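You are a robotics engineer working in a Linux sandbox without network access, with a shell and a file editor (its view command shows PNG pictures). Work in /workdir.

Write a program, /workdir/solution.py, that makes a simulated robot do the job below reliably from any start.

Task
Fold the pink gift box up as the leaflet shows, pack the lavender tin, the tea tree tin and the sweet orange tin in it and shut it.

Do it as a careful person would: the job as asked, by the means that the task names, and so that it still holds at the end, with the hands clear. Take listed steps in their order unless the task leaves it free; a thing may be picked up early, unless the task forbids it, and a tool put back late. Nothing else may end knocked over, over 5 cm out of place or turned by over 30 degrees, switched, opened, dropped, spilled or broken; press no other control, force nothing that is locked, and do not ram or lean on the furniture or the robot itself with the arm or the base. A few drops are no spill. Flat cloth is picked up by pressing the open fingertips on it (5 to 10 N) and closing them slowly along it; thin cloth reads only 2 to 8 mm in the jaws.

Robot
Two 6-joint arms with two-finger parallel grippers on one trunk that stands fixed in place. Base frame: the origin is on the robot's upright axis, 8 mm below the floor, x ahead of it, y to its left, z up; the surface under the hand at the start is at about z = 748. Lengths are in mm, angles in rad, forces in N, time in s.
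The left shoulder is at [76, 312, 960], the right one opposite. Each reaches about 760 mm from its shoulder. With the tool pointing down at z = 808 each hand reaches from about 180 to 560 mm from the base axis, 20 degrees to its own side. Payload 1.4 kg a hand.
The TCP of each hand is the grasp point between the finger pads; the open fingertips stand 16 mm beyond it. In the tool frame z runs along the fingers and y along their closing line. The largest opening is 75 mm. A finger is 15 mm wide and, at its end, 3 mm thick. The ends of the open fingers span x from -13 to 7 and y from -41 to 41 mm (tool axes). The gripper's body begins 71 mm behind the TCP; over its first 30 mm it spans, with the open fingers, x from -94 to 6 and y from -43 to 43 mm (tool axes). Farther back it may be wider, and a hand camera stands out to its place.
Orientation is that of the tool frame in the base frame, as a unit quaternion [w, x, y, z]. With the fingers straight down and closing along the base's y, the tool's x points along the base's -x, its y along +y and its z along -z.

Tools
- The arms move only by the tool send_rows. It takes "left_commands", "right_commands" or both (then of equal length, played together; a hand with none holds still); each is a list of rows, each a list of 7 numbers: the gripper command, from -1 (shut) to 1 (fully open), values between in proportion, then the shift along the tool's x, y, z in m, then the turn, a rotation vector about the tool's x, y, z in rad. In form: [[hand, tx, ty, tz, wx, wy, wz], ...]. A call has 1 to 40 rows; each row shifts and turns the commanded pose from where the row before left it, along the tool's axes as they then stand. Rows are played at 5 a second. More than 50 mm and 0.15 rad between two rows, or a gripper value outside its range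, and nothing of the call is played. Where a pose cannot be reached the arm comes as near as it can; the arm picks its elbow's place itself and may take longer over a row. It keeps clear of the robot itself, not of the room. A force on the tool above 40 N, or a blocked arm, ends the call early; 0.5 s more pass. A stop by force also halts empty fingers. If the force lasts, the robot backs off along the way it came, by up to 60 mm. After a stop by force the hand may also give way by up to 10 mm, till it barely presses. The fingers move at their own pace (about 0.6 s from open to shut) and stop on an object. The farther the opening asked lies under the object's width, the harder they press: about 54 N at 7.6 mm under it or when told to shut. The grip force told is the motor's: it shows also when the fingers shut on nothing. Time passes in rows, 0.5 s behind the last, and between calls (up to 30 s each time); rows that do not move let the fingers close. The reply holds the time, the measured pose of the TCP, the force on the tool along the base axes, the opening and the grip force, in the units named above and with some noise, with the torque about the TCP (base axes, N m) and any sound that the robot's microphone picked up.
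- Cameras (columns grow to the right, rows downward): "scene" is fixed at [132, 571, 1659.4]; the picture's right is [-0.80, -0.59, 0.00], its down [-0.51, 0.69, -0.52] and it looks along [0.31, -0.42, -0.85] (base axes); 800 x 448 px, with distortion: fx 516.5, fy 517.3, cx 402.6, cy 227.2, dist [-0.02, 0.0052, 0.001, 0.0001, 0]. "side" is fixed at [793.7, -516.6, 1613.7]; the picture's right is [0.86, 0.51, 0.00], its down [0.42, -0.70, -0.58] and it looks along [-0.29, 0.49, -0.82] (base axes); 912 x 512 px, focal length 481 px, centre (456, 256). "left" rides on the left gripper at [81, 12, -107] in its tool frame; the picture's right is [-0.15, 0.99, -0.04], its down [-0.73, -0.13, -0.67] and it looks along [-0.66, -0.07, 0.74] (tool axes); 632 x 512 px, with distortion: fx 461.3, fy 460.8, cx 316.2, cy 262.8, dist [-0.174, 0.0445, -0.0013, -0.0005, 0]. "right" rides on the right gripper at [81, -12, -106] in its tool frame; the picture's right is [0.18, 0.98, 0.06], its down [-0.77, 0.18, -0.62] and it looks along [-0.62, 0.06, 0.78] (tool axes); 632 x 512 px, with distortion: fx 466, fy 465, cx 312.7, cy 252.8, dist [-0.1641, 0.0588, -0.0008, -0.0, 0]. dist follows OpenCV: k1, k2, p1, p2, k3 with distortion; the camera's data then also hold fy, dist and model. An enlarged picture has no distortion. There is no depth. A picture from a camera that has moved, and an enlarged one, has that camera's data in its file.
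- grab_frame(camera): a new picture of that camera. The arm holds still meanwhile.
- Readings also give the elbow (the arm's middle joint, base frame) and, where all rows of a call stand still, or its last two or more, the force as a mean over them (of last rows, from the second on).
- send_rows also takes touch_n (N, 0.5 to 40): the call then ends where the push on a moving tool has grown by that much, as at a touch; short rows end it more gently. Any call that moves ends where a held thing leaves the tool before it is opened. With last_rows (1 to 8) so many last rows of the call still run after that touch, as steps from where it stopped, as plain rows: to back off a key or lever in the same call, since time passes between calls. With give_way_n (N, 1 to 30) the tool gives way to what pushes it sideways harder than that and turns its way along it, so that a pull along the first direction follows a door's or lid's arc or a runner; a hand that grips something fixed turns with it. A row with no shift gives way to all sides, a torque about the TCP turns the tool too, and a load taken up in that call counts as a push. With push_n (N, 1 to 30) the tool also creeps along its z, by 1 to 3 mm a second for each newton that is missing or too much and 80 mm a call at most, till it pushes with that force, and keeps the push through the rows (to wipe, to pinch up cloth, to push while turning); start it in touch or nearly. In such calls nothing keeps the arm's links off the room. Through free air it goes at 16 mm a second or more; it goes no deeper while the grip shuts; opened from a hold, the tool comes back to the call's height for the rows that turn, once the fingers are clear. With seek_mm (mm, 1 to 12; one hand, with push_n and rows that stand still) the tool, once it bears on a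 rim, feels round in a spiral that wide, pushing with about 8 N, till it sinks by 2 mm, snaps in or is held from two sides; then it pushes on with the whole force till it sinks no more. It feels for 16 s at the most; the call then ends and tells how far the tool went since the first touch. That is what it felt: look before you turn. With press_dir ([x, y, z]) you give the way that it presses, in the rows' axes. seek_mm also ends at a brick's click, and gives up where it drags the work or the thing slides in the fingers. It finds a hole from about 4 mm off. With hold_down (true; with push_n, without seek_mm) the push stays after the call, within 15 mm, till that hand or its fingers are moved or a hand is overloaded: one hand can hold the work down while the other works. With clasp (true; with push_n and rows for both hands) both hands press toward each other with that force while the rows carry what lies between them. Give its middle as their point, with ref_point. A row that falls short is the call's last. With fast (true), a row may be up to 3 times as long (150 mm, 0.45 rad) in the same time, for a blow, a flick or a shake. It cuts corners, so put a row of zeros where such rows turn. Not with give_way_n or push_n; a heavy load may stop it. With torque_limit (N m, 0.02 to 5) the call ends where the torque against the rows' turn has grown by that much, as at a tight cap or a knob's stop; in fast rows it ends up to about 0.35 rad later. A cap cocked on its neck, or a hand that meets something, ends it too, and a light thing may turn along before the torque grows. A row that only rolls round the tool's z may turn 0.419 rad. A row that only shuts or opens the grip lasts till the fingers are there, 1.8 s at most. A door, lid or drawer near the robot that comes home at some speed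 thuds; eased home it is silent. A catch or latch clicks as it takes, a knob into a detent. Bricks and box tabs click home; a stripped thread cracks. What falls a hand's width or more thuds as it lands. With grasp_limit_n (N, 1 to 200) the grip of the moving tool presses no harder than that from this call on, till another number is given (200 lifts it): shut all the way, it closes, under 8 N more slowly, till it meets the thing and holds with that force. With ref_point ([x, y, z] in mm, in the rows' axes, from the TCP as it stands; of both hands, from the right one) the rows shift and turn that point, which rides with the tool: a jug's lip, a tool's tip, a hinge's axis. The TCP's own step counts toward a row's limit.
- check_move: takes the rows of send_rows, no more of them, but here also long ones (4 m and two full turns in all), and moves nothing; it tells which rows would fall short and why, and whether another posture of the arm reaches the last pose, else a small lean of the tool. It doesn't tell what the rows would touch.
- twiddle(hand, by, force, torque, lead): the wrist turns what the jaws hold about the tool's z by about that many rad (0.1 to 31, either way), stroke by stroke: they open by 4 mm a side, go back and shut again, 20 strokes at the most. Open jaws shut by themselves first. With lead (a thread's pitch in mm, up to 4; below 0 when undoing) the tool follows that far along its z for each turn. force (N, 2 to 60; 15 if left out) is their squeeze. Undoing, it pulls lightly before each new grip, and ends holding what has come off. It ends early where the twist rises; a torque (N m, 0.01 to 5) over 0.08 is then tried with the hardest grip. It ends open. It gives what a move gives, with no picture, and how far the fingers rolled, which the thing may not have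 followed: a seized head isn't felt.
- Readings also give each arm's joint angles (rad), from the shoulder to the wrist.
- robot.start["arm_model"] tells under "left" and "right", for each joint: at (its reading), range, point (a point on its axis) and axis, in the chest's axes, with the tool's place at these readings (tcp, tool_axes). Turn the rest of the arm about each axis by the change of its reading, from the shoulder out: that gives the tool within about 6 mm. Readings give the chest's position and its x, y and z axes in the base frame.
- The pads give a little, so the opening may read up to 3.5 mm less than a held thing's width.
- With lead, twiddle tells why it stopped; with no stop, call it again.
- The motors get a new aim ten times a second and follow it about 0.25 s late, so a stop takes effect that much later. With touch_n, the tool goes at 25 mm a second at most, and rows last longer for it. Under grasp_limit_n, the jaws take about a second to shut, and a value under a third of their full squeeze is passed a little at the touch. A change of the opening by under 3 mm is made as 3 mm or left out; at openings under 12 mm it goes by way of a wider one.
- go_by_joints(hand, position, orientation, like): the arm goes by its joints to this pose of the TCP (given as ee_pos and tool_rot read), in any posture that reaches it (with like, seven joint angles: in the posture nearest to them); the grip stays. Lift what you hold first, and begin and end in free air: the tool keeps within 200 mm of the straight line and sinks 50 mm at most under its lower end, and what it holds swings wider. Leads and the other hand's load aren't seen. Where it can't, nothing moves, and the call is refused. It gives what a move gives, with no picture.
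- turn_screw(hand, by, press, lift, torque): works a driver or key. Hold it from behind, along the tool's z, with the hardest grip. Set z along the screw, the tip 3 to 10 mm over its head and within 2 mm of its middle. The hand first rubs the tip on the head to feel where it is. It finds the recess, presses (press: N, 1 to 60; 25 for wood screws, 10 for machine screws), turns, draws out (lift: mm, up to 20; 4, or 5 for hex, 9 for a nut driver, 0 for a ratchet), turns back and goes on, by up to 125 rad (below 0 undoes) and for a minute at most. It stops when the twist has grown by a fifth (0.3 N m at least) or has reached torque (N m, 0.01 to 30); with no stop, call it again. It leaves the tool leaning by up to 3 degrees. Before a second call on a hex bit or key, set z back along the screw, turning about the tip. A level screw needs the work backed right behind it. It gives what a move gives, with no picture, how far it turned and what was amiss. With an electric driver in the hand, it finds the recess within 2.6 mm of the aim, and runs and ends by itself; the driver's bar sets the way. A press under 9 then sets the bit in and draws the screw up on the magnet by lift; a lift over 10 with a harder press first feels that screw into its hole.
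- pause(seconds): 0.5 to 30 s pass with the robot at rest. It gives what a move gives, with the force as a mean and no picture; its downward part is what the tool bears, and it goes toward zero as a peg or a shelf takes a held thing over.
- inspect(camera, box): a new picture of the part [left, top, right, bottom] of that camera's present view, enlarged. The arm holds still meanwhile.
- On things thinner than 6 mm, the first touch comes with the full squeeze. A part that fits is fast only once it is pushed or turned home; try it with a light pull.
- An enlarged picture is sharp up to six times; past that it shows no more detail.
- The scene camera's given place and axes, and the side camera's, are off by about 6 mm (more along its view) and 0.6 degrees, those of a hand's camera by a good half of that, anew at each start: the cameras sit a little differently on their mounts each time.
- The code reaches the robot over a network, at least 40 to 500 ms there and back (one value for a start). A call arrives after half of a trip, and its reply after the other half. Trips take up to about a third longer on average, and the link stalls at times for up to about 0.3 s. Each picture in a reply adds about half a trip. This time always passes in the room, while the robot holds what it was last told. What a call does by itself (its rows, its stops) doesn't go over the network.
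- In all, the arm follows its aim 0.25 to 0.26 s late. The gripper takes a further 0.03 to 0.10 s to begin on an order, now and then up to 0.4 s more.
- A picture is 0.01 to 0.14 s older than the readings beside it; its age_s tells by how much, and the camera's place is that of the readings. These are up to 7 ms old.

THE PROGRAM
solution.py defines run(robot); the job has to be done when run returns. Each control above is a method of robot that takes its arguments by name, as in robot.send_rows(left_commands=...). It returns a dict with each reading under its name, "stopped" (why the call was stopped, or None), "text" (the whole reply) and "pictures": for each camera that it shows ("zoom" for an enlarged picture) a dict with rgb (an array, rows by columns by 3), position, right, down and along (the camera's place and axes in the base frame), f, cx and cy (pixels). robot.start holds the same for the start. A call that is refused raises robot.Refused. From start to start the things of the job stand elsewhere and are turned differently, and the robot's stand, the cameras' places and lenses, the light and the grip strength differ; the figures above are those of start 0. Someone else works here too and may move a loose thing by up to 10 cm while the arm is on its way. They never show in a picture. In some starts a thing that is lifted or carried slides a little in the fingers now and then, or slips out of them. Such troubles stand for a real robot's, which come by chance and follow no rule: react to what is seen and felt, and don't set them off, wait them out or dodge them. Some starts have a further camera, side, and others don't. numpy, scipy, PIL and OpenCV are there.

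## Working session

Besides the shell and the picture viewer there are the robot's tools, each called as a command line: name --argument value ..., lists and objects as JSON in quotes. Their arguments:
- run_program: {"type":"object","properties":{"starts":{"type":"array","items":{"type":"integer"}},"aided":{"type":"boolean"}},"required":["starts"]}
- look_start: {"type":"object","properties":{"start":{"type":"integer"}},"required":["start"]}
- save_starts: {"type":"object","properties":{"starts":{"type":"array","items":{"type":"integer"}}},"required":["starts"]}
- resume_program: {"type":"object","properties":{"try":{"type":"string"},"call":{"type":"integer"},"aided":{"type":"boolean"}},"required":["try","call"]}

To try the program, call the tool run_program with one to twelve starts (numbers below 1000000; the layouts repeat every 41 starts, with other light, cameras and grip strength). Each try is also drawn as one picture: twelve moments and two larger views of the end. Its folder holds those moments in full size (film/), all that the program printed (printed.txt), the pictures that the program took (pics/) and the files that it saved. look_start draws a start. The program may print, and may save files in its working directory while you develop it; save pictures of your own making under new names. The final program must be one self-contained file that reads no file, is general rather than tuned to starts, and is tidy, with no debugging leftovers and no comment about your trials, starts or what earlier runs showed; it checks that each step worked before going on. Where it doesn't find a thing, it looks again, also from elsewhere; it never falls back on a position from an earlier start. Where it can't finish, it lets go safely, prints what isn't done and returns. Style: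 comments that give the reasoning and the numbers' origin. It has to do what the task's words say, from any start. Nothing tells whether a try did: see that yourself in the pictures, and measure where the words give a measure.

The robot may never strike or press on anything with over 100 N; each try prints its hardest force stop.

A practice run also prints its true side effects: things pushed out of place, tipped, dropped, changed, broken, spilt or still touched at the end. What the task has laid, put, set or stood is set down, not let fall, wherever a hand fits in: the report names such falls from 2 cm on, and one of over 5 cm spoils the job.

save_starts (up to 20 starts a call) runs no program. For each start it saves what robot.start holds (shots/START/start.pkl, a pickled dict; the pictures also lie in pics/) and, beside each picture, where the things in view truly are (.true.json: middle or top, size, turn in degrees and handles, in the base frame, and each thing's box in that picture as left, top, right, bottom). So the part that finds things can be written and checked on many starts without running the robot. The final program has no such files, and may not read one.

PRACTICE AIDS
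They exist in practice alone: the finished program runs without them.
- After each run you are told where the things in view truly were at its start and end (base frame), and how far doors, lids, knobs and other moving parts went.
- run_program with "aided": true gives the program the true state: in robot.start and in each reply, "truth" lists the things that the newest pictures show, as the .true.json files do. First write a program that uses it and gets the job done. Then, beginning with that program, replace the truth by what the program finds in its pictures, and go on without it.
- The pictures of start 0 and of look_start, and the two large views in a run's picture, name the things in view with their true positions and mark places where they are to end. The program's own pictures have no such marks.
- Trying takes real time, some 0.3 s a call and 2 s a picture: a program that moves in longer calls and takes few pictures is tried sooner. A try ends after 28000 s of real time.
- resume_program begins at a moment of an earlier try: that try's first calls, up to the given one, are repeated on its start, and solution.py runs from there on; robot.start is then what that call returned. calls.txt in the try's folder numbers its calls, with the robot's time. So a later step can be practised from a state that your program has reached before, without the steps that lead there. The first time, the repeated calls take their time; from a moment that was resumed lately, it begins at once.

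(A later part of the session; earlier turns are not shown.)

```bash
cd /workdir && cat src/10_kin.py src/20_box.py src/30_world.py
```

```text
import itertools
import re

import cv2
import numpy as np

rad = np.radians
X, Y, Z = np.eye(3)


class Failed(Exception):
    """A step did not work out."""


def unit(v):
    v = np.asarray(v, float)
    return v / np.maximum(np.linalg.norm(v, axis=-1, keepdims=True), 1e-9)


def rot(vector):
    """Rotation matrix of a rotation vector."""
    return cv2.Rodrigues(np.asarray(vector, float))[0]


def rotvec(matrix):
    return cv2.Rodrigues(np.ascontiguousarray(matrix, float))[0].ravel()


def about(axis, angle):
    """Rotations about coordinate axis 0, 1 or 2, for an array of angles."""
    angle = np.asarray(angle, float)
    i, j = (axis + 1) % 3, (axis + 2) % 3
    out = np.zeros(angle.shape + (3, 3))
    out[..., axis, axis] = 1
    out[..., i, i] = out[..., j, j] = np.cos(angle)
    out[..., j, i] = np.sin(angle)
    out[..., i, j] = -out[..., j, i]
    return out


def frame(z, x):
    """Tool axes with the fingers along z and the camera's side as near to x as can be."""
    z = unit(z)
    x = unit(x - z * (z @ x))
    return np.c_[x, np.cross(z, x), z]


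def wrap(angle):
    return (angle + np.pi) % (2 * np.pi) - np.pi


# ---------------------------------------------------------------------------
# Kinematics
# ---------------------------------------------------------------------------

MOVING_JOINTS = [0, 1, 3, 4, 5, 6]      # the third of the seven readings is a fixed joint
TIP = np.array([0.0, 0.0, 16.0])        # middle of the shut fingers' flat end, tool frame


class Chain:
    """Closed-form kinematics of one arm, with lengths from robot.start["arm_model"].

    Joint vectors are (azimuth, shoulder, elbow, wrist pitch, wrist swing, roll), with
    the left arm's mirrored signs undone. Everything works on arrays of them.
    """

    def __init__(self, start, hand):
        model = start["arm_model"][hand]
        at, limits, point, axis = (np.array(model[key], float)[MOVING_JOINTS]
                                   for key in ("at", "range", "point", "axis"))
        mirror = np.sign(axis[0, 2])
        self.sign = np.array([mirror, 1, 1, 1, mirror, mirror])
        self.zero = np.array([0, 0, 0, 0, np.pi / 2, 0])
        self.low, self.high = np.sort((limits.T - self.zero) * self.sign, axis=0)
        self.base = np.r_[point[0, :2], point[1, 2]] + start["chest position"]
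        self.shoulder = np.linalg.norm((point[1] - point[0])[:2])
        self.upper, self.fore = np.linalg.norm(np.diff(point[1:4], axis=0), axis=1)
        fore = point[3] - point[2]
        self.crank = np.arctan2(fore @ np.cross(axis[1], Z), fore[2]) - at[1] - at[2]
        self.low[2] = 0.2 - self.crank      # keep clear of the stretched elbow
        wrist = point[4] + axis[4] * ((point[3] - point[4]) @ axis[4])
        self.wrist = np.linalg.norm(wrist - point[3])
        self.tool = np.array(model["tool_axes"]) @ (model["tcp"] - wrist)

    def from_reading(self, angles):
        return (np.array(angles)[MOVING_JOINTS] - self.zero) * self.sign

    def links(self, q):
        """Shoulder, elbow, wrist pitch joint and wrist centre."""
        azimuth = q[..., :1]
        slope = np.cumsum(q[..., 1:4], axis=-1) + [0, self.crank, 0]
        slope = np.concatenate([np.full_like(azimuth, np.pi / 2), slope], axis=-1)
        length = np.array([self.shoulder, self.upper, self.fore, self.wrist])
        out = np.cumsum(length * np.sin(slope), axis=-1)
        up = np.cumsum(length * np.cos(slope), axis=-1)
        return self.base + np.stack([out * np.cos(azimuth), out * np.sin(azimuth), up], axis=-1)

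    def forward(self, q):
        R = (about(2, q[..., 0]) @ about(1, q[..., 1:4].sum(-1))
             @ about(0, q[..., 4]) @ about(2, q[..., 5]))
        return self.links(q)[..., 3, :] + R @ self.tool, R

    def inverse(self, p, R):
        """Joints for TCP poses, and the room (rad) to the nearest limit; below 0: unreachable."""
        w = p - R @ self.tool - self.base
        azimuth = np.arctan2(w[..., 1], w[..., 0])
        M = about(2, -azimuth) @ R
        pitch = np.arctan2(M[..., 0, 2], M[..., 2, 2]) % (2 * np.pi)
        swing = -np.arcsin(np.clip(M[..., 1, 2], -1, 1))
        roll = np.arctan2(M[..., 1, 0], M[..., 1, 1])
        out = np.hypot(w[..., 0], w[..., 1]) - self.shoulder - self.wrist * np.sin(pitch)
        up = w[..., 2] - self.wrist * np.cos(pitch)
        cos = (out ** 2 + up ** 2 - self.upper ** 2 - self.fore ** 2) / (2 * self.upper * self.fore)
        bend = np.arccos(np.clip(cos, -1, 1))
        shoulder = np.arctan2(out, up) - np.arctan2(self.fore * np.sin(bend),
                                                    self.upper + self.fore * np.cos(bend))
        elbow = bend - self.crank
        q = np.stack([azimuth, shoulder, elbow, pitch - shoulder - elbow, swing, roll], axis=-1)
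        return q, np.minimum(q - self.low, self.high - q).min(-1)

    def tip_jacobian(self, q, aside=0.0):
        """How a fingertip, that far along the tool's y, moves (mm) per rad of each joint: 6 x 3."""
        p, R = self.forward(q[..., None, :] + 1e-5 * np.r_[np.zeros((1, 6)), np.eye(6)])
        tips = p + R @ (TIP + aside * Y)
        return (tips[..., 1:, :] - tips[..., :1, :]) / 1e-5


# ---------------------------------------------------------------------------
# The box. Its frame lies in the middle of the floor panel, half way through the card:
# x along the long side, y towards the lid, z up. Sizes are measured from enlarged pictures
# of the flat blank. Panels that come in pairs end in "+" or "-", the sign of their x.
# ---------------------------------------------------------------------------

SKIN = 1.4              # half the card's thickness
CREASE_MOMENT = 1.5     # N mm that each mm of a crease resists with, from pushing on the card
SIDE_X, WALL_Y, EAR_Y = 96.5, 61.6, 58.2
TOP_Y, INNER_Y, LID_Y, FLAP_Y, WING_X = 109.6, 116.4, 109.5, 222.2, 92.2


def mirrored(half):
    return half + [(-x, y) for x, y in half[::-1]]


class Panel:
    """A flat piece of the blank that turns about a crease in its parent."""

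    def __init__(self, parent, crease, outward, outline):
        self.parent = parent
        self.outward = np.r_[outward, 0.0]              # from the crease to the free edge
        self.pivot = self.outward * crease
        self.axis = np.cross(self.outward, Z)           # a positive angle folds it up
        outline = np.array(outline, float)
        if cv2.contourArea(outline.astype(np.float32), True) < 0:
            outline = outline[::-1]
        self.outline = outline                          # counter-clockwise
        rim = [a + share * (b - a) for a, b in zip(outline, np.roll(outline, -1, axis=0))
               for share in np.arange(0, 1, 7 / np.linalg.norm(b - a))]
        low, high = outline.min(0), outline.max(0)
        face = [(x, y) for x in np.arange(low[0], high[0], 16) for y in np.arange(low[1], high[1], 16)
                if cv2.pointPolygonTest(outline.astype(np.float32), (x, y), True) > 5]
        self.points = np.c_[rim + face, np.zeros(len(rim + face))]      # for keeping hands clear
        self.moment = CREASE_MOMENT * np.ptp(outline @ self.axis[:2])


def blank_panels():
    panels = {
        "floor": Panel(None, 0, (1, 0), mirrored([(SIDE_X, -WALL_Y), (SIDE_X, WALL_Y)])),
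        "front": Panel("floor", WALL_Y, (0, -1), mirrored([(98, -WALL_Y), (98, -TOP_Y)])),
        "top": Panel("front", TOP_Y, (0, -1), mirrored([(94, -TOP_Y), (94, -INNER_Y)])),
        "inner": Panel("top", INNER_Y, (0, -1), mirrored(
            [(93.7, -INNER_Y), (91.2, -163), (72, -163), (69, -166), (39, -166), (36, -163)])),
        "back": Panel("floor", WALL_Y, (0, 1), mirrored([(96.9, WALL_Y), (96.9, LID_Y)])),
        "lid": Panel("back", LID_Y, (0, 1), mirrored([(WING_X, LID_Y), (WING_X, FLAP_Y)])),
        "flap": Panel("lid", FLAP_Y, (0, 1), mirrored([(87.6, FLAP_Y), (76, 262.7)])),
    }
    pairs = {
        "side": ("floor", SIDE_X, (1, 0),
                 [(SIDE_X, -EAR_Y), (145, -EAR_Y), (145, EAR_Y), (SIDE_X, EAR_Y)]),
        "front ear": ("side", EAR_Y, (0, -1), [(100.2, -EAR_Y), (143.2, -EAR_Y), (143.2, -98.3),
                                               (133.2, -118.6), (100.2, -118.6)]),
        "back ear": ("side", EAR_Y, (0, 1), [(100.2, EAR_Y), (143.2, EAR_Y), (143.2, 93.4),
                                             (132.5, 114), (100.2, 114)]),
        "wing": ("lid", WING_X, (1, 0), [(WING_X, 216.8), (132.4, 201), (132.4, 160), (125.1, 145),
                                         (117.4, 132.7), (109.1, 123), (99.1, 117), (WING_X, 116)]),
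    }
    for name, (parent, crease, outward, outline) in pairs.items():
        for mark, sign in (("+", 1), ("-", -1)):
            panels[name + mark] = Panel(parent + mark if parent in pairs else parent, crease,
                                        np.multiply(outward, (sign, 1)),
                                        np.multiply(outline, (sign, 1)))
    return panels


PANELS = blank_panels()
NAMES = list(PANELS)
CREASES = NAMES[1:]


def panel_poses(angles):
    """Rotation and shift that take each panel from the flat blank to the folded box."""
    poses = {"floor": (np.eye(3), np.zeros(3))}
    for name in CREASES:
        panel = PANELS[name]
        R, t = poses[panel.parent]
        turn = rot(panel.axis * angles.get(name, 0.0))
        poses[name] = R @ turn, t + R @ (panel.pivot - turn @ panel.pivot)
    return poses


def cut_edges(step=4.0):
    """Points along the blank's cut edges: place, outward normal and panel number."""
    points, normals, owners = [], [], []
    outlines = [panel.outline.astype(np.float32) for panel in PANELS.values()]
    for number, outline in enumerate(outlines):
        for a, b in zip(outline, np.roll(outline, -1, axis=0)):
            length = np.linalg.norm(b - a)
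            along = (b - a) / length
            normal = np.array([along[1], -along[0]])
            beyond = tuple(map(float, (a + b) / 2 + normal))
            if length < 8 or any(cv2.pointPolygonTest(o, beyond, False) >= 0 for o in outlines):
                continue
            for s in np.linspace(2.5, length - 2.5, max(2, int(length / step))):
                points.append(np.r_[a + along * s, 0])
                normals.append(np.r_[normal, 0])
                owners.append(number)
    return np.array(points), np.array(normals), np.array(owners)


EDGE_POINTS, EDGE_NORMALS, EDGE_OWNERS = cut_edges()


# ---------------------------------------------------------------------------
# What is believed about the world: one Kalman filter over the arms' and cameras' errors,
# the box's place and its creases.
# ---------------------------------------------------------------------------

HANDS = ("left", "right")


class Belief:
    def __init__(self, start):
        self.at, mean, spread = {}, [], []

        def add(key, sigma, value=0.0):
            self.at[key] = np.arange(len(mean), len(mean) + len(sigma))
            mean.extend(np.broadcast_to(value, len(sigma)))
            spread.extend(sigma)

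        # The spreads follow the robot's data sheet: the hand is off by 2 to 6 degrees, which
        # the small wrist motors account for, and cameras by 6 mm and 0.6 degrees or half of it.
        for hand in HANDS:
            add((hand, "joints"), rad([0.5, 0.4, 0.4, 2.8, 1.4, 2.5]))
            add((hand, "sag"), [0.004, 0.004], [0.007, 0.004])
            add((hand, "stand"), [11, 3, 2.5, 0.006, 0.007, 0.004], [0, 0, 0, 0, -0.008, 0])
            add((hand, "camera"), [3.5, 3.5, 4.5, 0.006, 0.006, 0.006])
        for camera in ("scene", "side"):
            add((camera, "camera"), [8, 8, 8, 0.011, 0.011, 0.011])
        add("shake", [0.0] * 6)             # what the model leaves open in one picture
        add("box", [0.0] * 4)               # x, y, z, yaw
        add("creases", [0.0] * len(CREASES))
        self.x = np.array(mean, float)
        self.P = np.diag(np.square(spread))
        self.chains = {hand: Chain(start, hand) for hand in HANDS}

    def reset(self, index, value, sigma):
        self.x[index] = value
        self.P[index, :] = self.P[:, index] = 0
        self.P[index, index] = np.square(sigma)

    def loosen(self, index, sigma):
        self.P[index, index] += np.square(sigma)

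    def crease(self, name):
        return self.at["creases"][CREASES.index(name)]

    def angles(self, x=None):
        return dict(zip(CREASES, (self.x if x is None else x)[self.at["creases"]]))

    def box_pose(self, x=None):
        box = (self.x if x is None else x)[self.at["box"]]
        return box[:3], about(2, box[3])

    def table(self):
        return self.x[self.at["box"][2]] - SKIN

    def panel_pose(self, name, angles=None):
        """From the flat blank to the base frame, with some creases at other angles if given."""
        origin, turn = self.box_pose()
        R, t = panel_poses({**self.angles(), **(angles or {})})[name]
        return turn @ R, turn @ t + origin

    def on_panel(self, name, points, angles=None):
        R, t = self.panel_pose(name, angles)
        return np.asarray(points, float) @ R.T + t

    def card(self, names=NAMES, angles=None):
        return np.concatenate([self.on_panel(name, PANELS[name].points, angles) for name in names])

    def joint_error(self, hand, q, x):
        """True less read joint angles: fixed offsets, and the wrist's sag under the hand."""
        pitch = q[..., 1:4].sum(-1)
        error = np.zeros_like(q) + x[self.at[hand, "joints"]]
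        error[..., 3:5] += x[self.at[hand, "sag"]] * np.stack(
            [np.sin(pitch) * np.cos(q[..., 4]), np.cos(pitch) * np.sin(q[..., 4])], axis=-1)
        return error

    def stand(self, hand, x):
        """Rotation and shift of the whole arm, turning about the middle of the work area."""
        stand, middle = x[self.at[hand, "stand"]], np.array([400.0, -100.0, 850.0])
        turn = rot(stand[3:])
        return turn, stand[:3] + middle - turn @ middle

    def tool_pose(self, hand, q, x=None):
        """Where the TCP truly is at these joint readings."""
        x = self.x if x is None else x
        p, R = self.chains[hand].forward(q + self.joint_error(hand, q, x))
        turn, shift = self.stand(hand, x)
        return p @ turn.T + shift, turn @ R

    def joints_for(self, hand, tip, R):
        """Joint readings that truly put the fingertip there, and their room to the limits."""
        turn, shift = self.stand(hand, self.x)
        chain = self.chains[hand]
        q, _ = chain.inverse((tip - R @ TIP - shift) @ turn, turn.T @ R)
        q = q - self.joint_error(hand, q, self.x)
        return q, np.minimum(q - chain.low, chain.high - q).min(-1)

    def jacobian(self, function, x, index):
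        base = function(x)
        columns = []
        for i in index:
            moved = x.copy()
            moved[i] += 1e-5
            columns.append((function(moved) - base) / 1e-5)
        return np.array(columns).T

    def update(self, index, J, residual, sigma):
        """Kalman update with measurements J @ (change of x[index]) = residual."""
        weighted = J / np.square(np.broadcast_to(sigma, len(J)))[:, None]
        information = J.T @ weighted
        gain = self.P[:, index] @ np.linalg.inv(
            np.eye(len(index)) + information @ self.P[np.ix_(index, index)])
        self.x = self.x + gain @ (weighted.T @ residual)
        self.P = self.P - gain @ information @ self.P[index, :]
        self.P = (self.P + self.P.T) / 2

    def nudged(self, distance):
        """The box may have been shifted by about this much, and turned to match."""
        self.loosen(self.at["box"], [distance, distance, 0, distance / 130])

    def touched(self, hand, q, height):
        """At these joint readings the fingertip was felt to be that high over the table."""
        def above(x):
            p, R = self.tool_pose(hand, q, x)
            return (p + R @ TIP)[2:] - x[self.at["box"][2]] + SKIN

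        index = np.r_[self.arm_index(hand), self.at["box"]]
        self.update(index, self.jacobian(above, self.x, index), height - above(self.x), 1.2)

    def arm_index(self, hand):
        return np.concatenate([self.at[hand, part] for part in ("joints", "sag", "stand")])


class View:
    """A picture with its camera, placed by the belief rather than by the readings."""

    def __init__(self, belief, camera, picture, arm=None):
        self.belief, self.camera, self.rgb = belief, camera, picture["rgb"]
        self.smooth = cv2.GaussianBlur(self.rgb.astype(np.float32), (0, 0), 0.8)
        self.focal = np.array([picture["f"], picture.get("fy", picture["f"])])
        self.centre = np.array([picture["cx"], picture["cy"]]) - 0.5    # as array indices
        self.dist = np.array(picture.get("dist", [0] * 5), float)
        self.position = np.array(picture["position"], float)
        self.axes = np.array([picture[key] for key in ("right", "down", "along")], float).T
        self.index = np.r_[belief.at[camera, "camera"], belief.at["shake"]]
        self.q = None
        if arm is not None:                 # a hand camera is kept in the tool's frame
            self.q = arm.q + arm.slack()
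            self.position, self.axes = arm.mount
            self.index = np.r_[self.index, belief.arm_index(camera)]

    def mount(self, x):
        error = x[self.belief.at[self.camera, "camera"]]
        return self.position + error[:3], rot(error[3:]) @ self.axes

    def pose(self, x=None):
        x = self.belief.x if x is None else x
        position, axes = self.mount(x)
        if self.q is not None:
            p, R = self.belief.tool_pose(self.camera, self.q, x)
            position, axes = p + R @ position, R @ axes
        shake = x[self.belief.at["shake"]]
        return position + shake[:3], rot(shake[3:]) @ axes

    def pixels(self, points, pose=None):
        """Pixels of points; those behind or far beside the lens get absurd ones."""
        position, axes = pose or self.pose()
        local = (points - position) @ axes
        u, v = np.moveaxis(np.clip(local[..., :2] / np.maximum(local[..., 2:], 1), -9, 9), -1, 0)
        k1, k2, p1, p2, k3 = self.dist
        r2 = np.minimum(u * u + v * v, 1.8)
        gain = 1 + r2 * (k1 + r2 * (k2 + r2 * k3))
        return self.centre + self.focal * np.stack(
            [u * gain + 2 * p1 * u * v + p2 * (r2 + 2 * u * u),
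             v * gain + p1 * (r2 + 2 * v * v) + 2 * p2 * u * v], axis=-1)

    def inside(self, pixels, border=3):
        size = np.array(self.rgb.shape[1::-1])
        return ((pixels > border) & (pixels < size - 1 - border)).all(-1)


def sample(image, pixels):
    pixels = pixels.astype(np.float32)
    return cv2.remap(image, pixels[..., 0], pixels[..., 1], cv2.INTER_LINEAR,
                     borderMode=cv2.BORDER_REPLICATE)


def pinkness(rgb):
    """Blue and red against green: about 0.3 higher on the card than on wood or grey."""
    log = np.log(rgb + 12.0)
    return log[..., 2] + 0.6 * log[..., 0] - 1.6 * log[..., 1]
```

```bash
cd /workdir && cat src/35_edges.py src/40_arm.py src/45_look.py
```

```text
def edge_geometry(belief, x):
    """Cut-edge points in the base frame, with their outward normals and their panels' normals."""
    origin, turn = belief.box_pose(x)
    poses = panel_poses(belief.angles(x))
    R = (turn @ np.array([poses[name][0] for name in NAMES]))[EDGE_OWNERS]
    t = (np.array([poses[name][1] for name in NAMES]) @ turn.T + origin)[EDGE_OWNERS]
    return (np.einsum("nij,nj->ni", R, EDGE_POINTS) + t,
            np.einsum("nij,nj->ni", R, EDGE_NORMALS), R[:, :, 2])


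def best_match(A, offsets, tries, rng):
    """Pick for each edge point one of its candidate offsets so that all agree with A @ z.

    z has a unit normal prior. The search anneals from several draws of that prior and returns
    the chosen offsets with their weights (near 1: agrees, near 0: hidden or mismatched).
    """
    U, S, _ = np.linalg.svd(A, full_matrices=False)
    A = (U * S)[:, S > 0.3]
    rows, best = np.arange(len(A)), None
    reach = np.linalg.norm(A, axis=1)
    for attempt in range(tries):
        z = rng.normal(size=A.shape[1]) * (attempt > 0)
        for share in np.r_[np.geomspace(0.8, 0.02, 11), 0, 0]:
            scale = 0.7 + share * reach
            chosen = offsets[rows, np.abs(offsets - (A @ z)[:, None]).argmin(1)]
            weight = 1 / (1 + ((chosen - A @ z) / (2 * scale)) ** 2) ** 2
            weighted = A * (weight / scale ** 2)[:, None]
            z = np.linalg.solve(weighted.T @ A + np.eye(len(z)), weighted.T @ chosen)
        score = weight.sum() - z @ z / 2
        if best is None or score > best[0]:
            best = score, chosen, weight
    return best[1:]


def align(view, index, outline, contrast, noise, least):
    """Update the belief so that a model's edges lie on the picture's.

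    outline(x) gives the edges' pixels at the state x, the pixels of points a little outside
    them, of points a little along them, and which of them can be seen. contrast(grid, seen)
    scores the places on a line across each edge. Returns each edge point's agreement; with
    less than `least` of it in all, the belief stays as it was.
    """
    belief = view.belief
    index = index[np.diag(belief.P)[index] > 1e-12]
    values, vectors = np.linalg.eigh(belief.P[np.ix_(index, index)])
    root = vectors * np.sqrt(np.maximum(values, 0))
    rng = np.random.default_rng(0)
    before, x = (belief.x, belief.P), belief.x
    for stage in range(3):
        pixels, outside, along, seen = outline(x)
        across = unit(along - pixels) @ [[0, 1], [-1, 0]]
        across *= np.where(np.sum(across * (outside - pixels), 1) < 0, -1, 1)[:, None]
        seen = seen() & view.inside(pixels, -30 if stage == 0 else 3)
        agreement = np.zeros(len(pixels))
        if seen.sum() < least:
            break
        J = belief.jacobian(lambda x: np.sum(outline(x)[0] * across, 1)[seen], x, index)
        reach = int(min(70, 5 + 3 * np.linalg.norm(J @ root, axis=1).max()) if stage == 0 else 12 / stage)
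        steps = np.arange(-reach - 4, reach + 4.1, 0.5)
        grid = pixels[seen, None] + across[seen, None] * steps[:, None]
        score = contrast(grid, seen) * view.inside(grid)
        left, middle, right = score[:, :-2], score[:, 1:-1], score[:, 2:]
        peak = (middle > left) & (middle >= right) & (middle > 1)
        place = steps[1:-1] + 0.25 * (right - left) / np.maximum(2 * middle - left - right, 1e-6)
        strongest = np.argsort(-middle * peak, axis=1)[:, :4]
        offsets = np.take_along_axis(np.where(peak, place, 1e3), strongest, 1)
        belief.x, belief.P = before
        chosen, agreement[seen] = best_match(J @ root, offsets + (J @ (x - belief.x)[index])[:, None],
                                             12 if stage == 0 else 1, rng)
        belief.update(index, J, chosen, noise / np.sqrt(agreement[seen] + 1e-12))
        x = belief.x
    view.matched = pixels[seen], agreement[seen]  # DEV
    if agreement.sum() < least:
        belief.x, belief.P = before
        agreement[:] = 0
    return agreement


def fall(image, grid):
    """How much the image drops from inside to outside at each place of the grid's rows."""
    profile = cv2.GaussianBlur(sample(image, grid), (13, 1), 2.2)
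    drop = np.zeros_like(profile)
    drop[:, 3:-3] = profile[:, :-6] - profile[:, 6:]
    return drop


# One finger's outline as its camera sees it (tool frame, y from the pad outward).
FINGER_OUTLINE = np.array([[7, 23.9, -50], [7, 7.9, -11.5], [7, 3.15, 16], [7, 0.4, 16],
                           [-6.8, 0.4, 16], [-39, 0.4, -31]])


def fit_fingers(view, opening):
    """Correct a hand camera's place by where the black fingers show in its picture."""
    points, along = [], []
    for a, b, count in zip(FINGER_OUTLINE, FINGER_OUTLINE[1:], (6, 8, 3, 5, 8)):
        points += list(a + np.linspace(0, 1, count + 4)[2:-2, None] * (b - a))
        along += [unit(b - a)] * count
    points = np.array(points) + [0, opening / 2, 0]
    points, along = np.r_[points, points * [1, -1, 1]], np.r_[along, np.multiply(along, [-1, 1, -1])]

    def outline(x):
        pixels, ahead = view.pixels(np.array([points, points + along]), view.mount(x))
        return pixels, pixels + (ahead - pixels) @ [[0, 1], [-1, 0]], ahead, lambda: True

    dark = -view.smooth.max(2)
    return align(view, view.belief.at[view.camera, "camera"], outline,
                 lambda grid, _: fall(dark, grid) / 25, 1.2, 0.6 * len(points)).any()


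def fit_box(view):
    """Correct the belief by the box's cut edges; returns how many edge points agree."""
    belief = view.belief
    belief.reset(belief.at["shake"], 0, [0.4] * 3 + [0.0012] * 3)
    pink = pinkness(view.smooth)
    dark = cv2.dilate(cv2.erode((view.smooth.mean(2) < 55).astype(np.uint8), np.ones((11, 11))),
                      np.ones((19, 19))).astype(np.float32)

    def outline(x):
        points, normals, faces = edge_geometry(belief, x)
        points = points + SKIN * faces
        return (*view.pixels(points + [0 * normals, normals, np.cross(normals, faces)], view.pose(x)),
                lambda: True)

    return align(view, np.r_[view.index, belief.at["box"], belief.at["creases"]], outline,
                 lambda grid, _: fall(pink, grid) / 0.06 * (sample(dark, grid) < 0.5), 1.0, 25).sum()


# ---------------------------------------------------------------------------
# Moving the arms
# ---------------------------------------------------------------------------

STIFFNESS = np.array([80, 80, 80, 10, 10, 10]) * 1e3    # N mm per rad, from pressing on the table
STICTION = np.array([4, 14, 9, 8, 9, 7]) * 1e-3         # rad that each joint trails its command
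FLEX = 0.085            # the gears give by this share of what the motors do, unseen by the readings
FULL_OPENING = 75.0


def quaternion(R):
    vector = rotvec(R)
    angle = np.linalg.norm(vector)
    return [float(v) for v in np.r_[np.cos(angle / 2), np.sin(angle / 2) * unit(vector)]]


class Arm:
    """One arm: its readings, the pose last commanded, and paths turned into rows."""

    def __init__(self, belief, hand, start):
        self.belief, self.hand, self.chain = belief, hand, belief.chains[hand]
        self.read(start)
        self.command = self.q.copy()        # joints of the commanded pose
        self.goal = self.q.copy()           # joints that this command is meant to give
        self.heading = np.zeros(6)          # which way each joint last moved, -1 to 1
        self.droop = np.zeros(6)            # what each joint has been found to fall short by
        self.force = np.zeros(3)            # what the fingertip is told to press with
        self.bearing = 0.0                  # where between the fingers, along the tool's y
        self.grip = FULL_OPENING
        picture = start["pictures"][hand]
        p, R = self.chain.forward(self.q)
        axes = np.array([picture[key] for key in ("right", "down", "along")]).T
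        self.mount = R.T @ (picture["position"] - p), R.T @ axes

    def read(self, reply):
        q = self.chain.from_reading(reply[self.hand + "_joint angles"])
        # The angles are rounded to 1 mrad, the position more finely: let it correct them.
        J = self.chain.tip_jacobian(q)
        miss = reply[self.hand + "_ee_pos"] - self.chain.forward(q)[0]
        self.q = q + J @ np.linalg.solve(J.T @ J + 1e4 * np.eye(3), miss)
        self.opening = reply[self.hand + "_opening"]
        self.squeeze = reply[self.hand + "_grasp_force"]

    def give(self, q, force):
        """How far the motors lag their command while the fingertip presses with that force."""
        J = self.chain.tip_jacobian(q, self.bearing)
        return (J @ np.asarray(force, float)[..., None])[..., 0] / STIFFNESS

    def slack(self):
        """True less read angles from the load, and from 0.15 degrees of play in the first gear."""
        return self.heading * [-0.0026, 0, 0, 0, 0, 0] - FLEX * self.give(self.q, self.force)

    def pose(self, q=None):
        """True fingertip and tool axes, by default as now read."""
        p, R = self.belief.tool_pose(self.hand, self.q + self.slack() if q is None else q)
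        return p + R @ TIP, R

    def loaded(self, q, force):
        """The command under which the fingertip, held at joints q, presses with that force."""
        return q + (1 + FLEX) * self.give(q, force)

    def joints(self, tips, axes):
        return self.belief.joints_for(self.hand, np.asarray(tips, float), np.asarray(axes))

    def rest(self):
        """Joint angles that fold the arm away to its own side, with the hand high up."""
        return np.array([0.35 * np.sign(self.chain.base[1]), 0.0, 1.75, 1.25, 0.0, 0.0])

    def line(self, poses, step=15.0):
        """Joint goals, one a row, along straight lines through these (fingertip, axes) poses."""
        tips, axes = [], []
        tip, R = self.pose(self.goal)
        for next_tip, next_R in poses:
            turn = rotvec(next_R @ R.T)
            count = int(np.ceil(max(np.linalg.norm(next_tip - tip), 170 * np.linalg.norm(turn), 0.1) / step))
            for share in np.arange(1, count + 1) / count:
                tips.append(tip + share * (next_tip - tip))
                axes.append(rot(share * turn) @ R)
            tip, R = next_tip, next_R
        goals, room = self.joints(tips, axes)
        if room.min() < -0.02:
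            raise Failed(f"the {self.hand} hand cannot reach along its way")
        return goals

    def swing(self, goal):
        """Joint goals straight to the given one, eased at both ends."""
        coarse = self.chain.forward(np.linspace(self.goal, goal, 9))
        length = max(np.linalg.norm(np.diff(coarse[0], axis=0), axis=1).sum() / 26,
                     sum(np.linalg.norm(rotvec(b @ a.T)) for a, b in zip(coarse[1], coarse[1][1:])) / 0.085)
        share = np.linspace(0, 1, int(length) + 3)[1:, None]
        return self.goal + share ** 2 * (3 - 2 * share) * (goal - self.goal)

    def rows(self, goal, force, grip):
        """Rows that lead the soft joints to the goal, ahead by their friction and load."""
        self.heading = np.clip(self.heading + (goal - self.goal) / 0.003, -1, 1)
        self.goal, self.force, self.grip = goal, force, float(grip)
        command = self.loaded(goal, force) + STICTION * self.heading + self.droop
        return self.rows_to(np.clip(command, self.chain.low + 0.03, self.chain.high - 0.03))

    def steps(self, goals, forces=None, grips=None):
        """(joint goal, fingertip force, opening) for each row; the last two stay if not given."""
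        return list(zip(goals, np.broadcast_to(self.force if forces is None else forces, (len(goals), 3)),
                        np.broadcast_to(self.grip if grips is None else grips, len(goals))))

    def relax(self):
        self.command, self.goal, self.force = self.q.copy(), self.q.copy(), np.zeros(3)

    def rows_to(self, command):
        (p, next_p), (R, next_R) = self.chain.forward(np.array([self.command, command]))
        shift, turn = R.T @ (next_p - p), rotvec(R.T @ next_R)
        if np.linalg.norm(shift) > 48 or np.linalg.norm(turn) > 0.145:      # a row's limits
            return self.rows_to((self.command + command) / 2) + self.rows_to(command)
        self.command = command
        return [[2 * self.grip / FULL_OPENING - 1, *map(float, shift / 1000), *map(float, turn)]]


class Rig:
    """Both arms and the cameras, with the belief that they feed."""

    def __init__(self, robot):
        self.robot = robot
        self.belief = Belief(robot.start)
        self.arms = {hand: Arm(self.belief, hand, robot.start) for hand in HANDS}
        self.left, self.right = self.arms["left"], self.arms["right"]
        self.heard = ""

    def other(self, arm):
        return self.left if arm is self.right else self.right

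    def take(self, reply):
        for arm in self.arms.values():
            arm.read(reply)
        self.heard += reply["text"]

    def play(self, steps, **options):
        """Run the steps of one arm, or equally many of both at once."""
        done, slips, count = 0, 0, min(map(len, steps.values()))
        while done < count:
            before = {arm: dict(vars(arm)) for arm in steps}
            rows, reached = {arm.hand + "_commands": [] for arm in steps}, []
            while done < count and len(reached) < 33:   # a step may take several of the 40 rows
                parts = [arm.rows(*steps[arm][done]) for arm in steps]
                done += 1
                reached += [done] * max(map(len, parts))
                for own, part in zip(rows.values(), parts):
                    own += part + [part[-1][:1] + [0.0] * 6] * (len(reached) - len(own) - len(part))
            # A row that falls short would shift all later ones, so none may.
            verdict = self.robot.check_move(**rows)["text"]
            if "would fall short" in verdict:
                for arm, state in before.items():
                    vars(arm).update(state)
                raise Failed(verdict)
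            reply = self.robot.send_rows(**rows, **options)
            self.take(reply)
            if reply["stopped"] or "out of reach" in reply["text"]:
                for arm in steps:
                    arm.relax()
                # Card that comes off one finger in the course of a fold ends a call too.
                slip = re.search(r"stopped in row (\d+).*left the tool", reply["text"])
                if not slip or slips > 10:
                    raise Failed(reply["stopped"] or "an arm fell short")
                done = min(reached[min(int(slip[1]), len(reached)) - 1], count - 1)
                slips += 1

    def anchor(self, arm):
        """Rows are relative, so tell the robot outright which pose they are to count from."""
        p, R = arm.chain.forward(arm.q)
        arm.relax()
        self.take(self.robot.go_by_joints(hand=arm.hand, position=[float(v) for v in p],
                                          orientation=quaternion(R)))

    def move(self, arm, goals, forces=None, grips=None, **options):
        self.play({arm: arm.steps(goals, forces, grips)}, **options)

    def travel(self, arm, goals):
        """A move that ends in free air, where any miss tells how the joints droop."""
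        self.move(arm, goals, np.zeros(3))
        arm.droop = arm.droop + 0.3 * np.clip(arm.goal - arm.q, -0.008, 0.008)

    def view(self, camera):
        picture = self.robot.grab_frame(camera=camera)["pictures"][camera]
        return View(self.belief, camera, picture, self.arms.get(camera))


def glance(rig, arm):
    """Look at the box from where the hand is; returns how many edge points agree."""
    return fit_box(rig.view(arm.hand))
```

```bash
cd /workdir && cat src/50_plan.py src/60_fold.py src/65_push.py
```

```text
# ---------------------------------------------------------------------------
# Choosing how to hold a hand
# ---------------------------------------------------------------------------

# Balls (x, y, z, radius) that cover the arm, fitted to where check_move reports a meeting.
TOOL_BALLS = np.array(
    [[-8, 0, -18, 14], [-12, 0, -45, 20], [-50, 0, -55, 18], [-44, 0, -110, 32], [-44, 0, -143, 28],
     [-44, 0, -169, 35], [86, 0, -112, 24], [45, 0, -114, 10]]
    + [[x, y, -80, 14] for x in (-6, -44, -84) for y in (-32, 32)]
    + [[x, y, -60, 16] for x in (-8, -80) for y in (-14, 14)], float)
FINGER_BALLS = np.r_[np.zeros((len(TOOL_BALLS) - 4, 3)), [-Y, Y, -Y, Y]] / 2    # shift per mm of opening
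WRIST_BALLS = np.array([[-70, 0, -3, 48], [-45, 0, -41, 28], [0, 0, -72, 51]], float)
FOREARM_BALLS = np.array([[0, 0, 0, 54], [-52, 0, 25, 56], [-55, 0, 85, 44], [-58, 0, 140, 38],
                          [-60, 0, 195, 40]], float)
RADII = np.r_[np.r_[TOOL_BALLS, WRIST_BALLS, FOREARM_BALLS][:, 3], 50]       # the last: upper arm
SHELF_FRONT, SHELF_LOW, SHELF_HIGH = 162, 777, 858      # the robot's own base plate


def balls(chain, q, opening):
    """Middles of the balls at joint angles q."""
    p, R = chain.forward(q)
    links = chain.links(q)
    fore, wrist = (about(2, q[..., 0]) @ about(1, q[..., 1:last].sum(-1)) for last in (3, 4))
    return np.concatenate([p[..., None, :] + (TOOL_BALLS[:, :3] + opening * FINGER_BALLS) @ R.swapaxes(-1, -2),
                           links[..., 3:, :] + WRIST_BALLS[:, :3] @ wrist.swapaxes(-1, -2),
                           links[..., 1:2, :] + FOREARM_BALLS[:, :3] @ fore.swapaxes(-1, -2),
                           0.3 * links[..., :1, :] + 0.7 * links[..., 1:2, :]], axis=-2)


def arm_gap(first, second):
    """Least distance between two arms' balls."""
    square = ((first ** 2).sum(-1)[..., None] + (second ** 2).sum(-1)[..., None, :]
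              - 2 * first @ second.swapaxes(-1, -2))
    return (np.sqrt(np.maximum(square, 0)) - RADII[:, None] - RADII).min((-1, -2))


def shelf_gap(centres):
    height = np.maximum(np.maximum(centres[..., 2] - SHELF_HIGH, SHELF_LOW - centres[..., 2]), 0)
    return (np.hypot(np.maximum(centres[..., 0] - SHELF_FRONT, 0), height) - RADII).min(-1)


def hand_gap(points, tips, axes, opening=0.0):
    """Least distance from the points to the hand, for each pose of its fingertip."""
    local = (points - tips[..., None, :]).astype(np.float32) @ axes.astype(np.float32)
    x, y, back = local[..., 0], np.abs(local[..., 1]), -local[..., 2]
    thickness = np.clip(0.415 * back - 3.5, 3.1 + 0.175 * back, 24)
    finger = np.max([-back, back - 90, x - 7, -0.83 * (x + 7 + 0.68 * back),
                     opening / 2 - y - 50 * (opening == 0), 0.95 * (y - opening / 2 - thickness)], axis=0)
    body = np.max([72 - back, back - 215, x - 7, -94 - x, y - 43], axis=0)
    camera = np.sqrt((x - 86) ** 2 + y ** 2 + (back - 128) ** 2) - 26
    return np.minimum(np.minimum(finger, body), camera).min(-1)


def standing(axes):
    """Height of the fingertip's middle when its lowest corner touches a level face."""
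    return 7 * np.abs(axes[..., 2, 0]) + 3.1 * np.abs(axes[..., 2, 1])


def leeway(arm, tips, axes, forces=np.zeros(3), opening=0.0):
    """Room (mm) that poses leave to the joints' limits, the shelf and the table; and their balls.

    The robot checks the commanded pose, which a pressing arm lags well behind, so both count.
    """
    q, room = arm.joints(tips, axes)
    command = arm.loaded(q, forces)
    chain = arm.chain
    room = np.minimum(room, np.minimum(command - chain.low + [0, 0, 0.1, 0, 0, 0], chain.high - command).min(-1))
    centres = balls(chain, np.stack([q, command], axis=-2), opening)
    above = (centres[..., 0, 3:, 2] - RADII[3:]).min(-1) - arm.belief.table()
    return np.min([250 * room - 8, shelf_gap(centres).min(-1) - 6, above - 8], axis=0), centres


def orientations(directions=70, rolls=12):
    """Tool axes spread evenly over the ways of pointing down, leaning by up to 65 degrees."""
    number = np.arange(directions)[:, None]
    tilt, heading = np.arccos(1 - 0.58 * number / directions), number * np.pi * (3 - 5 ** 0.5)
    roll = np.arange(rolls) * 2 * np.pi / rolls
    axes = (about(2, heading) @ about(1, np.pi - tilt) @ about(2, roll + heading)).reshape(-1, 3, 3)
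    return axes[np.abs(axes[:, 2, 1]) < 0.6]    # a finger pressed down far on its back digs into card


ORIENTATIONS = orientations()
HOVER = 115.0           # fingertips travel this high over the table


def hover(arm, tip, axes):
    """A place in free air over the tip, drawn in towards the arm as far as its reach needs."""
    inward = unit((arm.chain.base - tip) * [1, 1, 0])
    top = max(arm.belief.table() + HOVER, arm.belief.card()[:, 2].max() + 30, tip[2] + 20)
    shifts = np.array([0, 15, -15, 30, -30, 45, 60, 80])
    places = np.r_[tip[:2], top] + shifts[:, None] * inward
    return places[np.argmax(np.minimum(leeway(arm, places, axes)[0], 25) - 0.1 * np.abs(shifts))]


def swing_gap(rig, arm, first, last):
    """Least room on a swing from one set of joint angles to another."""
    q = np.linspace(first, last, 14)
    p, axes = rig.belief.tool_pose(arm.hand, q)
    tips, centres, other = p + axes @ TIP, balls(arm.chain, q, arm.grip), rig.other(arm)
    others = balls(other.chain, np.array([other.goal, other.command]), other.grip)
    return min(arm_gap(centres[:, None], others).min(), shelf_gap(centres).min(),
               hand_gap(rig.belief.card(), tips, axes, arm.grip).min(),
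               tips[:, 2].min() - rig.belief.table() - 70)


def swing_to(rig, arm, goal):
    """Take a hand from free air to these joint angles, by a detour where the way is tight."""
    middle = (arm.goal + goal) / 2
    routes = [[goal], [middle - [0, 0.25, 0, 0, 0, 0], goal], [(middle + arm.rest()) / 2, goal],
              [arm.rest(), goal]]
    gaps = [min(swing_gap(rig, arm, a, b) for a, b in zip([arm.goal] + route, route)) for route in routes]
    for stop in routes[np.argmax(np.minimum(gaps, 25) - np.arange(len(routes)))]:
        rig.travel(arm, arm.swing(stop))


def rise(rig, arm):
    """Lift a hand straight off the work and on into free air."""
    tip, axes = arm.pose(arm.goal)
    top = hover(arm, tip, axes)
    if top[2] > tip[2] + 21:
        halfway = tip + (top - tip) * [0.25, 0.25, 0.5]
        rig.travel(arm, arm.line([(halfway, axes), (top, axes)]))


def come_over(rig, arm, tip, axes, opening=0.0):
    rise(rig, arm)
    arm.grip = opening
    swing_to(rig, arm, arm.joints(hover(arm, tip, axes), axes)[0])


def sink(rig, arm, tip, axes):
    """Lower a hand that hovers over the tip, slowing down at the end."""
    top = arm.pose(arm.goal)[0]
    way = [tip + (top - tip) * [0.25, 0.25, 0.5], tip + 5 * Z, tip]
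    rig.travel(arm, arm.line([(place, axes) for place in way]))


def park(rig, arm):
    rise(rig, arm)
    if np.abs(arm.goal - arm.rest()).max() > 0.1:
        swing_to(rig, arm, arm.rest())


def shut(rig, arm, force):
    """Close the fingers, which is slow under a limit, until they press."""
    for _ in range(6):
        rig.move(arm, [arm.goal], None, 0.0, grasp_limit_n=force)
        if arm.squeeze > 0.4 * force or arm.opening < 1:
            return


def land(rig, arm, tip, axes):
    """Set the fingers down in this pose. Returns False if there is nothing to stand on."""
    goals = arm.line([(tip, axes)], 3.5)
    rig.move(arm, np.r_[goals, goals[-1:]], np.r_[np.zeros((len(goals), 3)), [-2.5 * Z]])
    softness = arm.chain.tip_jacobian(arm.goal)[:, 2] @ arm.give(arm.goal, Z)    # mm per N in free air
    for force in (5, 7.5):
        height = arm.pose()[0][2]
        rig.move(arm, [arm.goal], -force * Z)
        if height - arm.pose()[0][2] < 0.25 * 2.5 * softness:
            arm.goal = arm.q + arm.slack()
            rig.belief.touched(arm.hand, arm.goal, tip[2] - rig.belief.table())
            return True
    return False


class Holds:
    """The best few hundred ways for an arm to press on one of these spots, clear of the card."""

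    def __init__(self, arm, spots, prices, card):
        tips = spots[:, None] + standing(ORIENTATIONS)[:, None] * Z
        reach = arm.joints(tips, ORIENTATIONS)[1]
        spot, turn = np.nonzero(reach >= min(0.08, reach.max()))
        tips, axes = tips[spot, turn], ORIENTATIONS[turn]
        room, centres = leeway(arm, tips, axes, -HOLD * Z)
        card = card[card[:, 2] > arm.belief.table() + 25][::2]
        if len(card):
            room = np.minimum(room, 2 * hand_gap(card, tips, axes) - 10)
        price = prices[spot] + 12 * (1 + axes[:, 2, 2])     # an upright hand presses more truly
        order = np.argsort(price - worth(room))
        good = max(np.sum(room > 5), 50)
        keep = order[:good:1 + good // 400]
        self.spot, self.axes, self.room, self.price, self.centres = (
            part[keep] for part in (spot, axes, room, price, centres.astype(np.float32)))

    def best(self, others):
        """Score, spot number and axes of the hold that best keeps off the other arm's balls."""
        room = self.room
        for other in others.astype(np.float32):
            room = np.minimum(room, arm_gap(self.centres, other).min(-1) - 12)
        score = worth(room) - self.price
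        return score.max(), self.spot[score.argmax()], self.axes[score.argmax()]


def worth(room):
    """Room counts fully up to 15 mm and hardly beyond 40; a lack of it counts tenfold."""
    return np.interp(room, [-1000, 0, 15, 40], [-10000, 0, 15, 22])


def hold(rig, arm, spot, axes, force):
    """Press the box onto the table with the shut fingers."""
    come_over(rig, arm, rig.belief.on_panel("floor", spot), axes)
    glance(rig, arm)
    tip = rig.belief.on_panel("floor", spot) + standing(axes) * Z
    sink(rig, arm, tip + 12 * Z, axes)
    if not land(rig, arm, tip, axes):
        raise Failed("the box was not under the holding hand")
    rig.move(arm, [arm.goal] * 3, np.outer([0.5, 0.75, 1], -force * Z))
    rig.belief.nudged(2.0)


def let_go(rig, arm):
    """Take the push off a hand, so that it does not spring, and lift it."""
    rig.move(arm, [arm.goal] * 3, np.outer([0.6, 0.25, 0], arm.force))
    rise(rig, arm)


# ---------------------------------------------------------------------------
# Folding a panel up from the table with one hand
#
# The card springs back to 0.58 of a fold's angle beyond the first 15 degrees. A panel that is
# to stand upright by itself therefore has to be folded right over and pressed flat.
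# ---------------------------------------------------------------------------

PRESS = 24.0            # N; with a friction of 0.5, finger and table then each bear 12 N sideways
LEVEL = rad(-2)         # the lean at which one open finger is on the card, the other on the table


def sprung(angle):
    return 0.64 * (angle - rad(12))


def carried(name):
    """The panel and all that hang on it."""
    return [name] + [child for other in CREASES if PANELS[other].parent == name
                     for child in carried(other)]


class Straddle:
    """Hand poses with one finger on either side of a crease that lies on the table.

    Places are complex numbers: outward from the crease, and up. A positive lean tips the hand
    inward, `pitch` tips it along the crease, and `roll` is the side that its camera is on.
    """

    def __init__(self, arm, name, along, roll, pitch=0.0):
        self.arm, self.name, self.panel = arm, name, PANELS[name]
        self.origin = self.panel.pivot + along * np.abs(self.panel.axis)
        self.upright = rot(self.panel.outward * pitch) @ frame(-Z, roll * self.panel.axis)
        self.outer = self.upright[:, 1] @ self.panel.outward    # the outer finger's side in the tool
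        outline = self.panel.outline.astype(np.float32)
        self.depth = max(depth for depth in np.arange(38, 51, 0.25) if cv2.pointPolygonTest(
            outline, tuple((self.origin + depth * self.panel.outward)[:2]), False) >= 0)

    def edge(self, angles=None):
        R, t = panel_poses({**self.arm.belief.angles(), **(angles or {})})[self.name]
        edge = R @ (self.origin + self.depth * self.panel.outward) + t - self.origin
        return edge @ self.panel.outward + 1j * edge[2]

    def force(self, inward, down):
        return -inward * self.arm.belief.box_pose()[1] @ self.panel.outward - down * Z

    def pose(self, place, lean, aside=0.0):
        """The middle between the fingertips lies `aside` from the place, towards the outer one."""
        origin, turn = self.arm.belief.box_pose()
        axes = turn @ rot(self.panel.axis * lean) @ self.upright
        point = self.origin + place.real * self.panel.outward + place.imag * Z
        corner = 7 * np.clip(5 * self.upright[2, 0], -1, 1)     # a pitched finger touches with this
        return origin + turn @ point + axes @ [-corner, self.outer * aside, 0], axes

    def heeled(self, lean, opening):
        """The pose with the inner fingertip on its spot."""
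        return self.pose(SKIN * 1j - self.heel, lean, opening / 2)

    def stroke(self, leans):
        """Poses that turn about the inner fingertip while the outer pad carries the edge."""
        edge = self.edge()
        heel = self.heel = min(FULL_OPENING - 5 - edge.real, 46)
        poses = [self.heeled(LEVEL, FULL_OPENING)]
        for lean in leans:
            crease = heel * np.exp(-1j * (lean - LEVEL))
            span = crease.real + np.sqrt(max(self.depth ** 2 - (edge.imag - crease.imag) ** 2, 0))
            poses.append(self.heeled(lean, span))
        return poses



def pry(rig, hand, lean, dwell=0):
    """Raise a panel's edge: no finger fits under flat card, so friction has to lift it.

    The inner finger presses the neighbouring panel down, the outer one squeezes the cut edge,
    and the hand tips inward.
    """
    arm = hand.arm
    tip, axes = hand.stroke([])[0]
    sink(rig, arm, tip + 12 * Z, axes)
    if not land(rig, arm, tip, axes):
        raise Failed(f"there is nothing under the {hand.name}")
    miss = arm.pose()[0] - tip
    poses = [(tip + miss, axes) for tip, axes in hand.stroke(np.linspace(LEVEL, lean, 9))[1:]]
    arm.bearing = -28 * hand.outer          # leaves an eighth of the push on the outer finger
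    rig.move(arm, [arm.goal] * 3, np.outer([0.5, 0.75, 1], -PRESS * Z))
    arm.grip = 14.0
    rig.move(arm, arm.line(poses[:1] * 4), hand.force(6.5, PRESS), grasp_limit_n=13)
    arm.bearing = -42 * hand.outer          # beyond the inner finger, to lift with the outer one
    rig.move(arm, arm.line(poses[1:], 10), hand.force(6.5, PRESS - 2))
    if dwell:
        rig.take(rig.robot.pause(seconds=dwell))
        S(rig, "dwell")  # DEV
    # Open and come upright about the inner fingertip, which would drag the card if it moved.
    openings = np.r_[np.linspace(arm.opening, FULL_OPENING, 5)[1:], [FULL_OPENING] * 5]
    leans = np.r_[[lean] * 3, np.linspace(lean, rad(8), 6)]
    miss = arm.pose()[0] - hand.heeled(lean, arm.opening)[0]
    tips, axes = zip(*map(hand.heeled, leans, openings))
    arm.bearing = -33 * hand.outer
    rig.move(arm, arm.joints(tips + miss, axes)[0], np.outer([15] + [10] * 6 + [5, 0], -Z), openings)
    arm.bearing = 0.0
    rig.belief.reset(rig.belief.crease(hand.name), np.angle(hand.edge()) + rad(25), rad(20))
    rig.belief.nudged(5.0)


def grid(xs, ys):
    """Spots on the inner face of the flat blank."""
    return np.array([[x, y, SKIN] for x in xs for y in ys], float)


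# ---------------------------------------------------------------------------
# Folds that take both hands: one holds the box down, the other pushes
# ---------------------------------------------------------------------------

HOLD = 20.0             # N


class Way:
    """A hand's path: fingertips, tool axes and forces, with a price for what speaks against it."""

    def __init__(self, arm, poses, forces, price=0.0, opening=0.0):
        self.arm, self.price, self.opening = arm, price, opening
        self.tips, self.axes = map(np.array, zip(*poses))
        self.forces = np.broadcast_to(forces, self.tips.shape)

    def room(self):
        return leeway(self.arm, self.tips, self.axes, self.forces, np.max(self.opening))


def plan_pair(rig, ways, spots, prices, card):
    """Choose one of the ways and a hold for the other hand: score, the way's number, spot, axes."""
    rooms = [way.room() for way in ways]
    scores = np.array([worth(room.min()) - way.price for way, (room, _) in zip(ways, rooms)])
    best = -np.inf, None, None, None
    for arm in {way.arm for way in ways}:
        places = rig.belief.on_panel("floor", spots)
        across = 0.03 * places[:, 1] * np.sign(arm.chain.base[1])       # arms had better not cross
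        holds = Holds(rig.other(arm), places, prices + across - across.min(), card)
        for number in [n for n in np.argsort(-scores) if ways[n].arm is arm][:10]:
            way, centres = ways[number], rooms[number][1]
            if scores[number] + worth(np.inf) < best[0]:
                break
            ends = np.c_[way.tips[[0, -1], :2], [rig.belief.table() + HOVER] * 2]
            score, spot, axes = holds.best(np.r_[centres[np.linspace(0, len(centres) - 1, 6).astype(int)],
                                                 leeway(arm, ends, way.axes[[0, -1]])[1]])
            if scores[number] + score > best[0]:
                best = scores[number] + score, number, spots[spot], axes
    return best


def shove(rig, arm, goals, forces, grips=None, **options):
    """Move a pushing hand, while the holding one pushes back with half its level force."""
    holder = rig.other(arm)
    forces = np.broadcast_to(forces, (len(goals), 3))
    back = holder.force * Z - forces * [0.5, 0.5, 0]
    rig.play({arm: arm.steps(goals, forces, grips), holder: holder.steps([holder.goal] * len(goals), back)},
             **options)


def follow(rig, way, **options):
    shove(rig, way.arm, way.arm.joints(way.tips, way.axes)[0], way.forces,
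          way.opening if np.ndim(way.opening) else None, **options)


def ear_way(belief, name, arm, roll, pitch, angles):
    """The way of a hand that pinches an ear from above and turns it about its crease.

    The folded side is softer than the ear's fresh crease, so a mere push would only tip it.
    It is held a little outward, which lifts the ear's lower edge clear of the floor.
    """
    panel, side = PANELS[name], PANELS[PANELS[name].parent]
    spot = side.pivot + 31 * side.outward + panel.pivot + 46 * panel.outward
    axes = about(2, pitch) @ frame(-side.outward, roll * panel.outward)
    poses = [belief.panel_pose(name, {panel.parent: rad(87), name: angle}) for angle in angles]
    return Way(arm, [(R @ spot + t, R @ axes) for R, t in poses], np.zeros(3), 10 * abs(pitch))


def fold_ear(rig, name):
    belief = rig.belief
    now = belief.angles()[name]
    angles = np.linspace(now, rad(158), 19)
    choices, ways = [], []
    for choice in itertools.product(rig.arms.values(), (1, -1), rad([-24, -12, 0, 12, 24])):
        free = ear_way(belief, name, *choice, angles).room()[0] > 5
        first = np.argmax(free)         # wide jaws catch an ear that is up to 25 degrees behind
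        last = first + np.argmin(np.r_[free[first:], False]) - 1
        if angles[first] < now + rad(25) and last > first + 4:
            choices.append((*choice, angles[first:last + 1]))
            ways.append(ear_way(belief, name, *choices[-1]))
            ways[-1].price += 30 * min(angles[-1] - angles[last], 0.3) + 10 * (angles[first] - angles[last])
    card = np.concatenate([belief.card()] + [belief.card([name], {name: angle}) for angle in angles[::6]])
    spots = grid((-70, -35, 0, 35, 70), (-145, -85, 0, 85, 150))
    score, number, spot, axes = plan_pair(rig, ways, spots, 0.02 * np.abs(spots[:, 0]), card)
    arm, roll, pitch, angles = choices[number]
    park(rig, arm)
    hold(rig, rig.other(arm), spot, axes, 12)
    come_over(rig, arm, ways[number].tips[0], ways[number].axes[0], 32 + 80 * (angles[0] - now))
    glance(rig, arm)
    back = np.linspace(angles[-1], max(sprung(angles[-1]), angles[0]), 7)
    way = ear_way(belief, name, arm, roll, pitch, np.r_[angles, [angles[-1]] * 12, back])
    sink(rig, arm, way.tips[0], way.axes[0])
    shut(rig, arm, 15)
    follow(rig, way)
    rig.move(arm, [arm.goal], None, 22.0)
    belief.reset(belief.crease(name), back[-1], rad(10))
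    park(rig, arm)
    let_go(rig, rig.other(arm))
```

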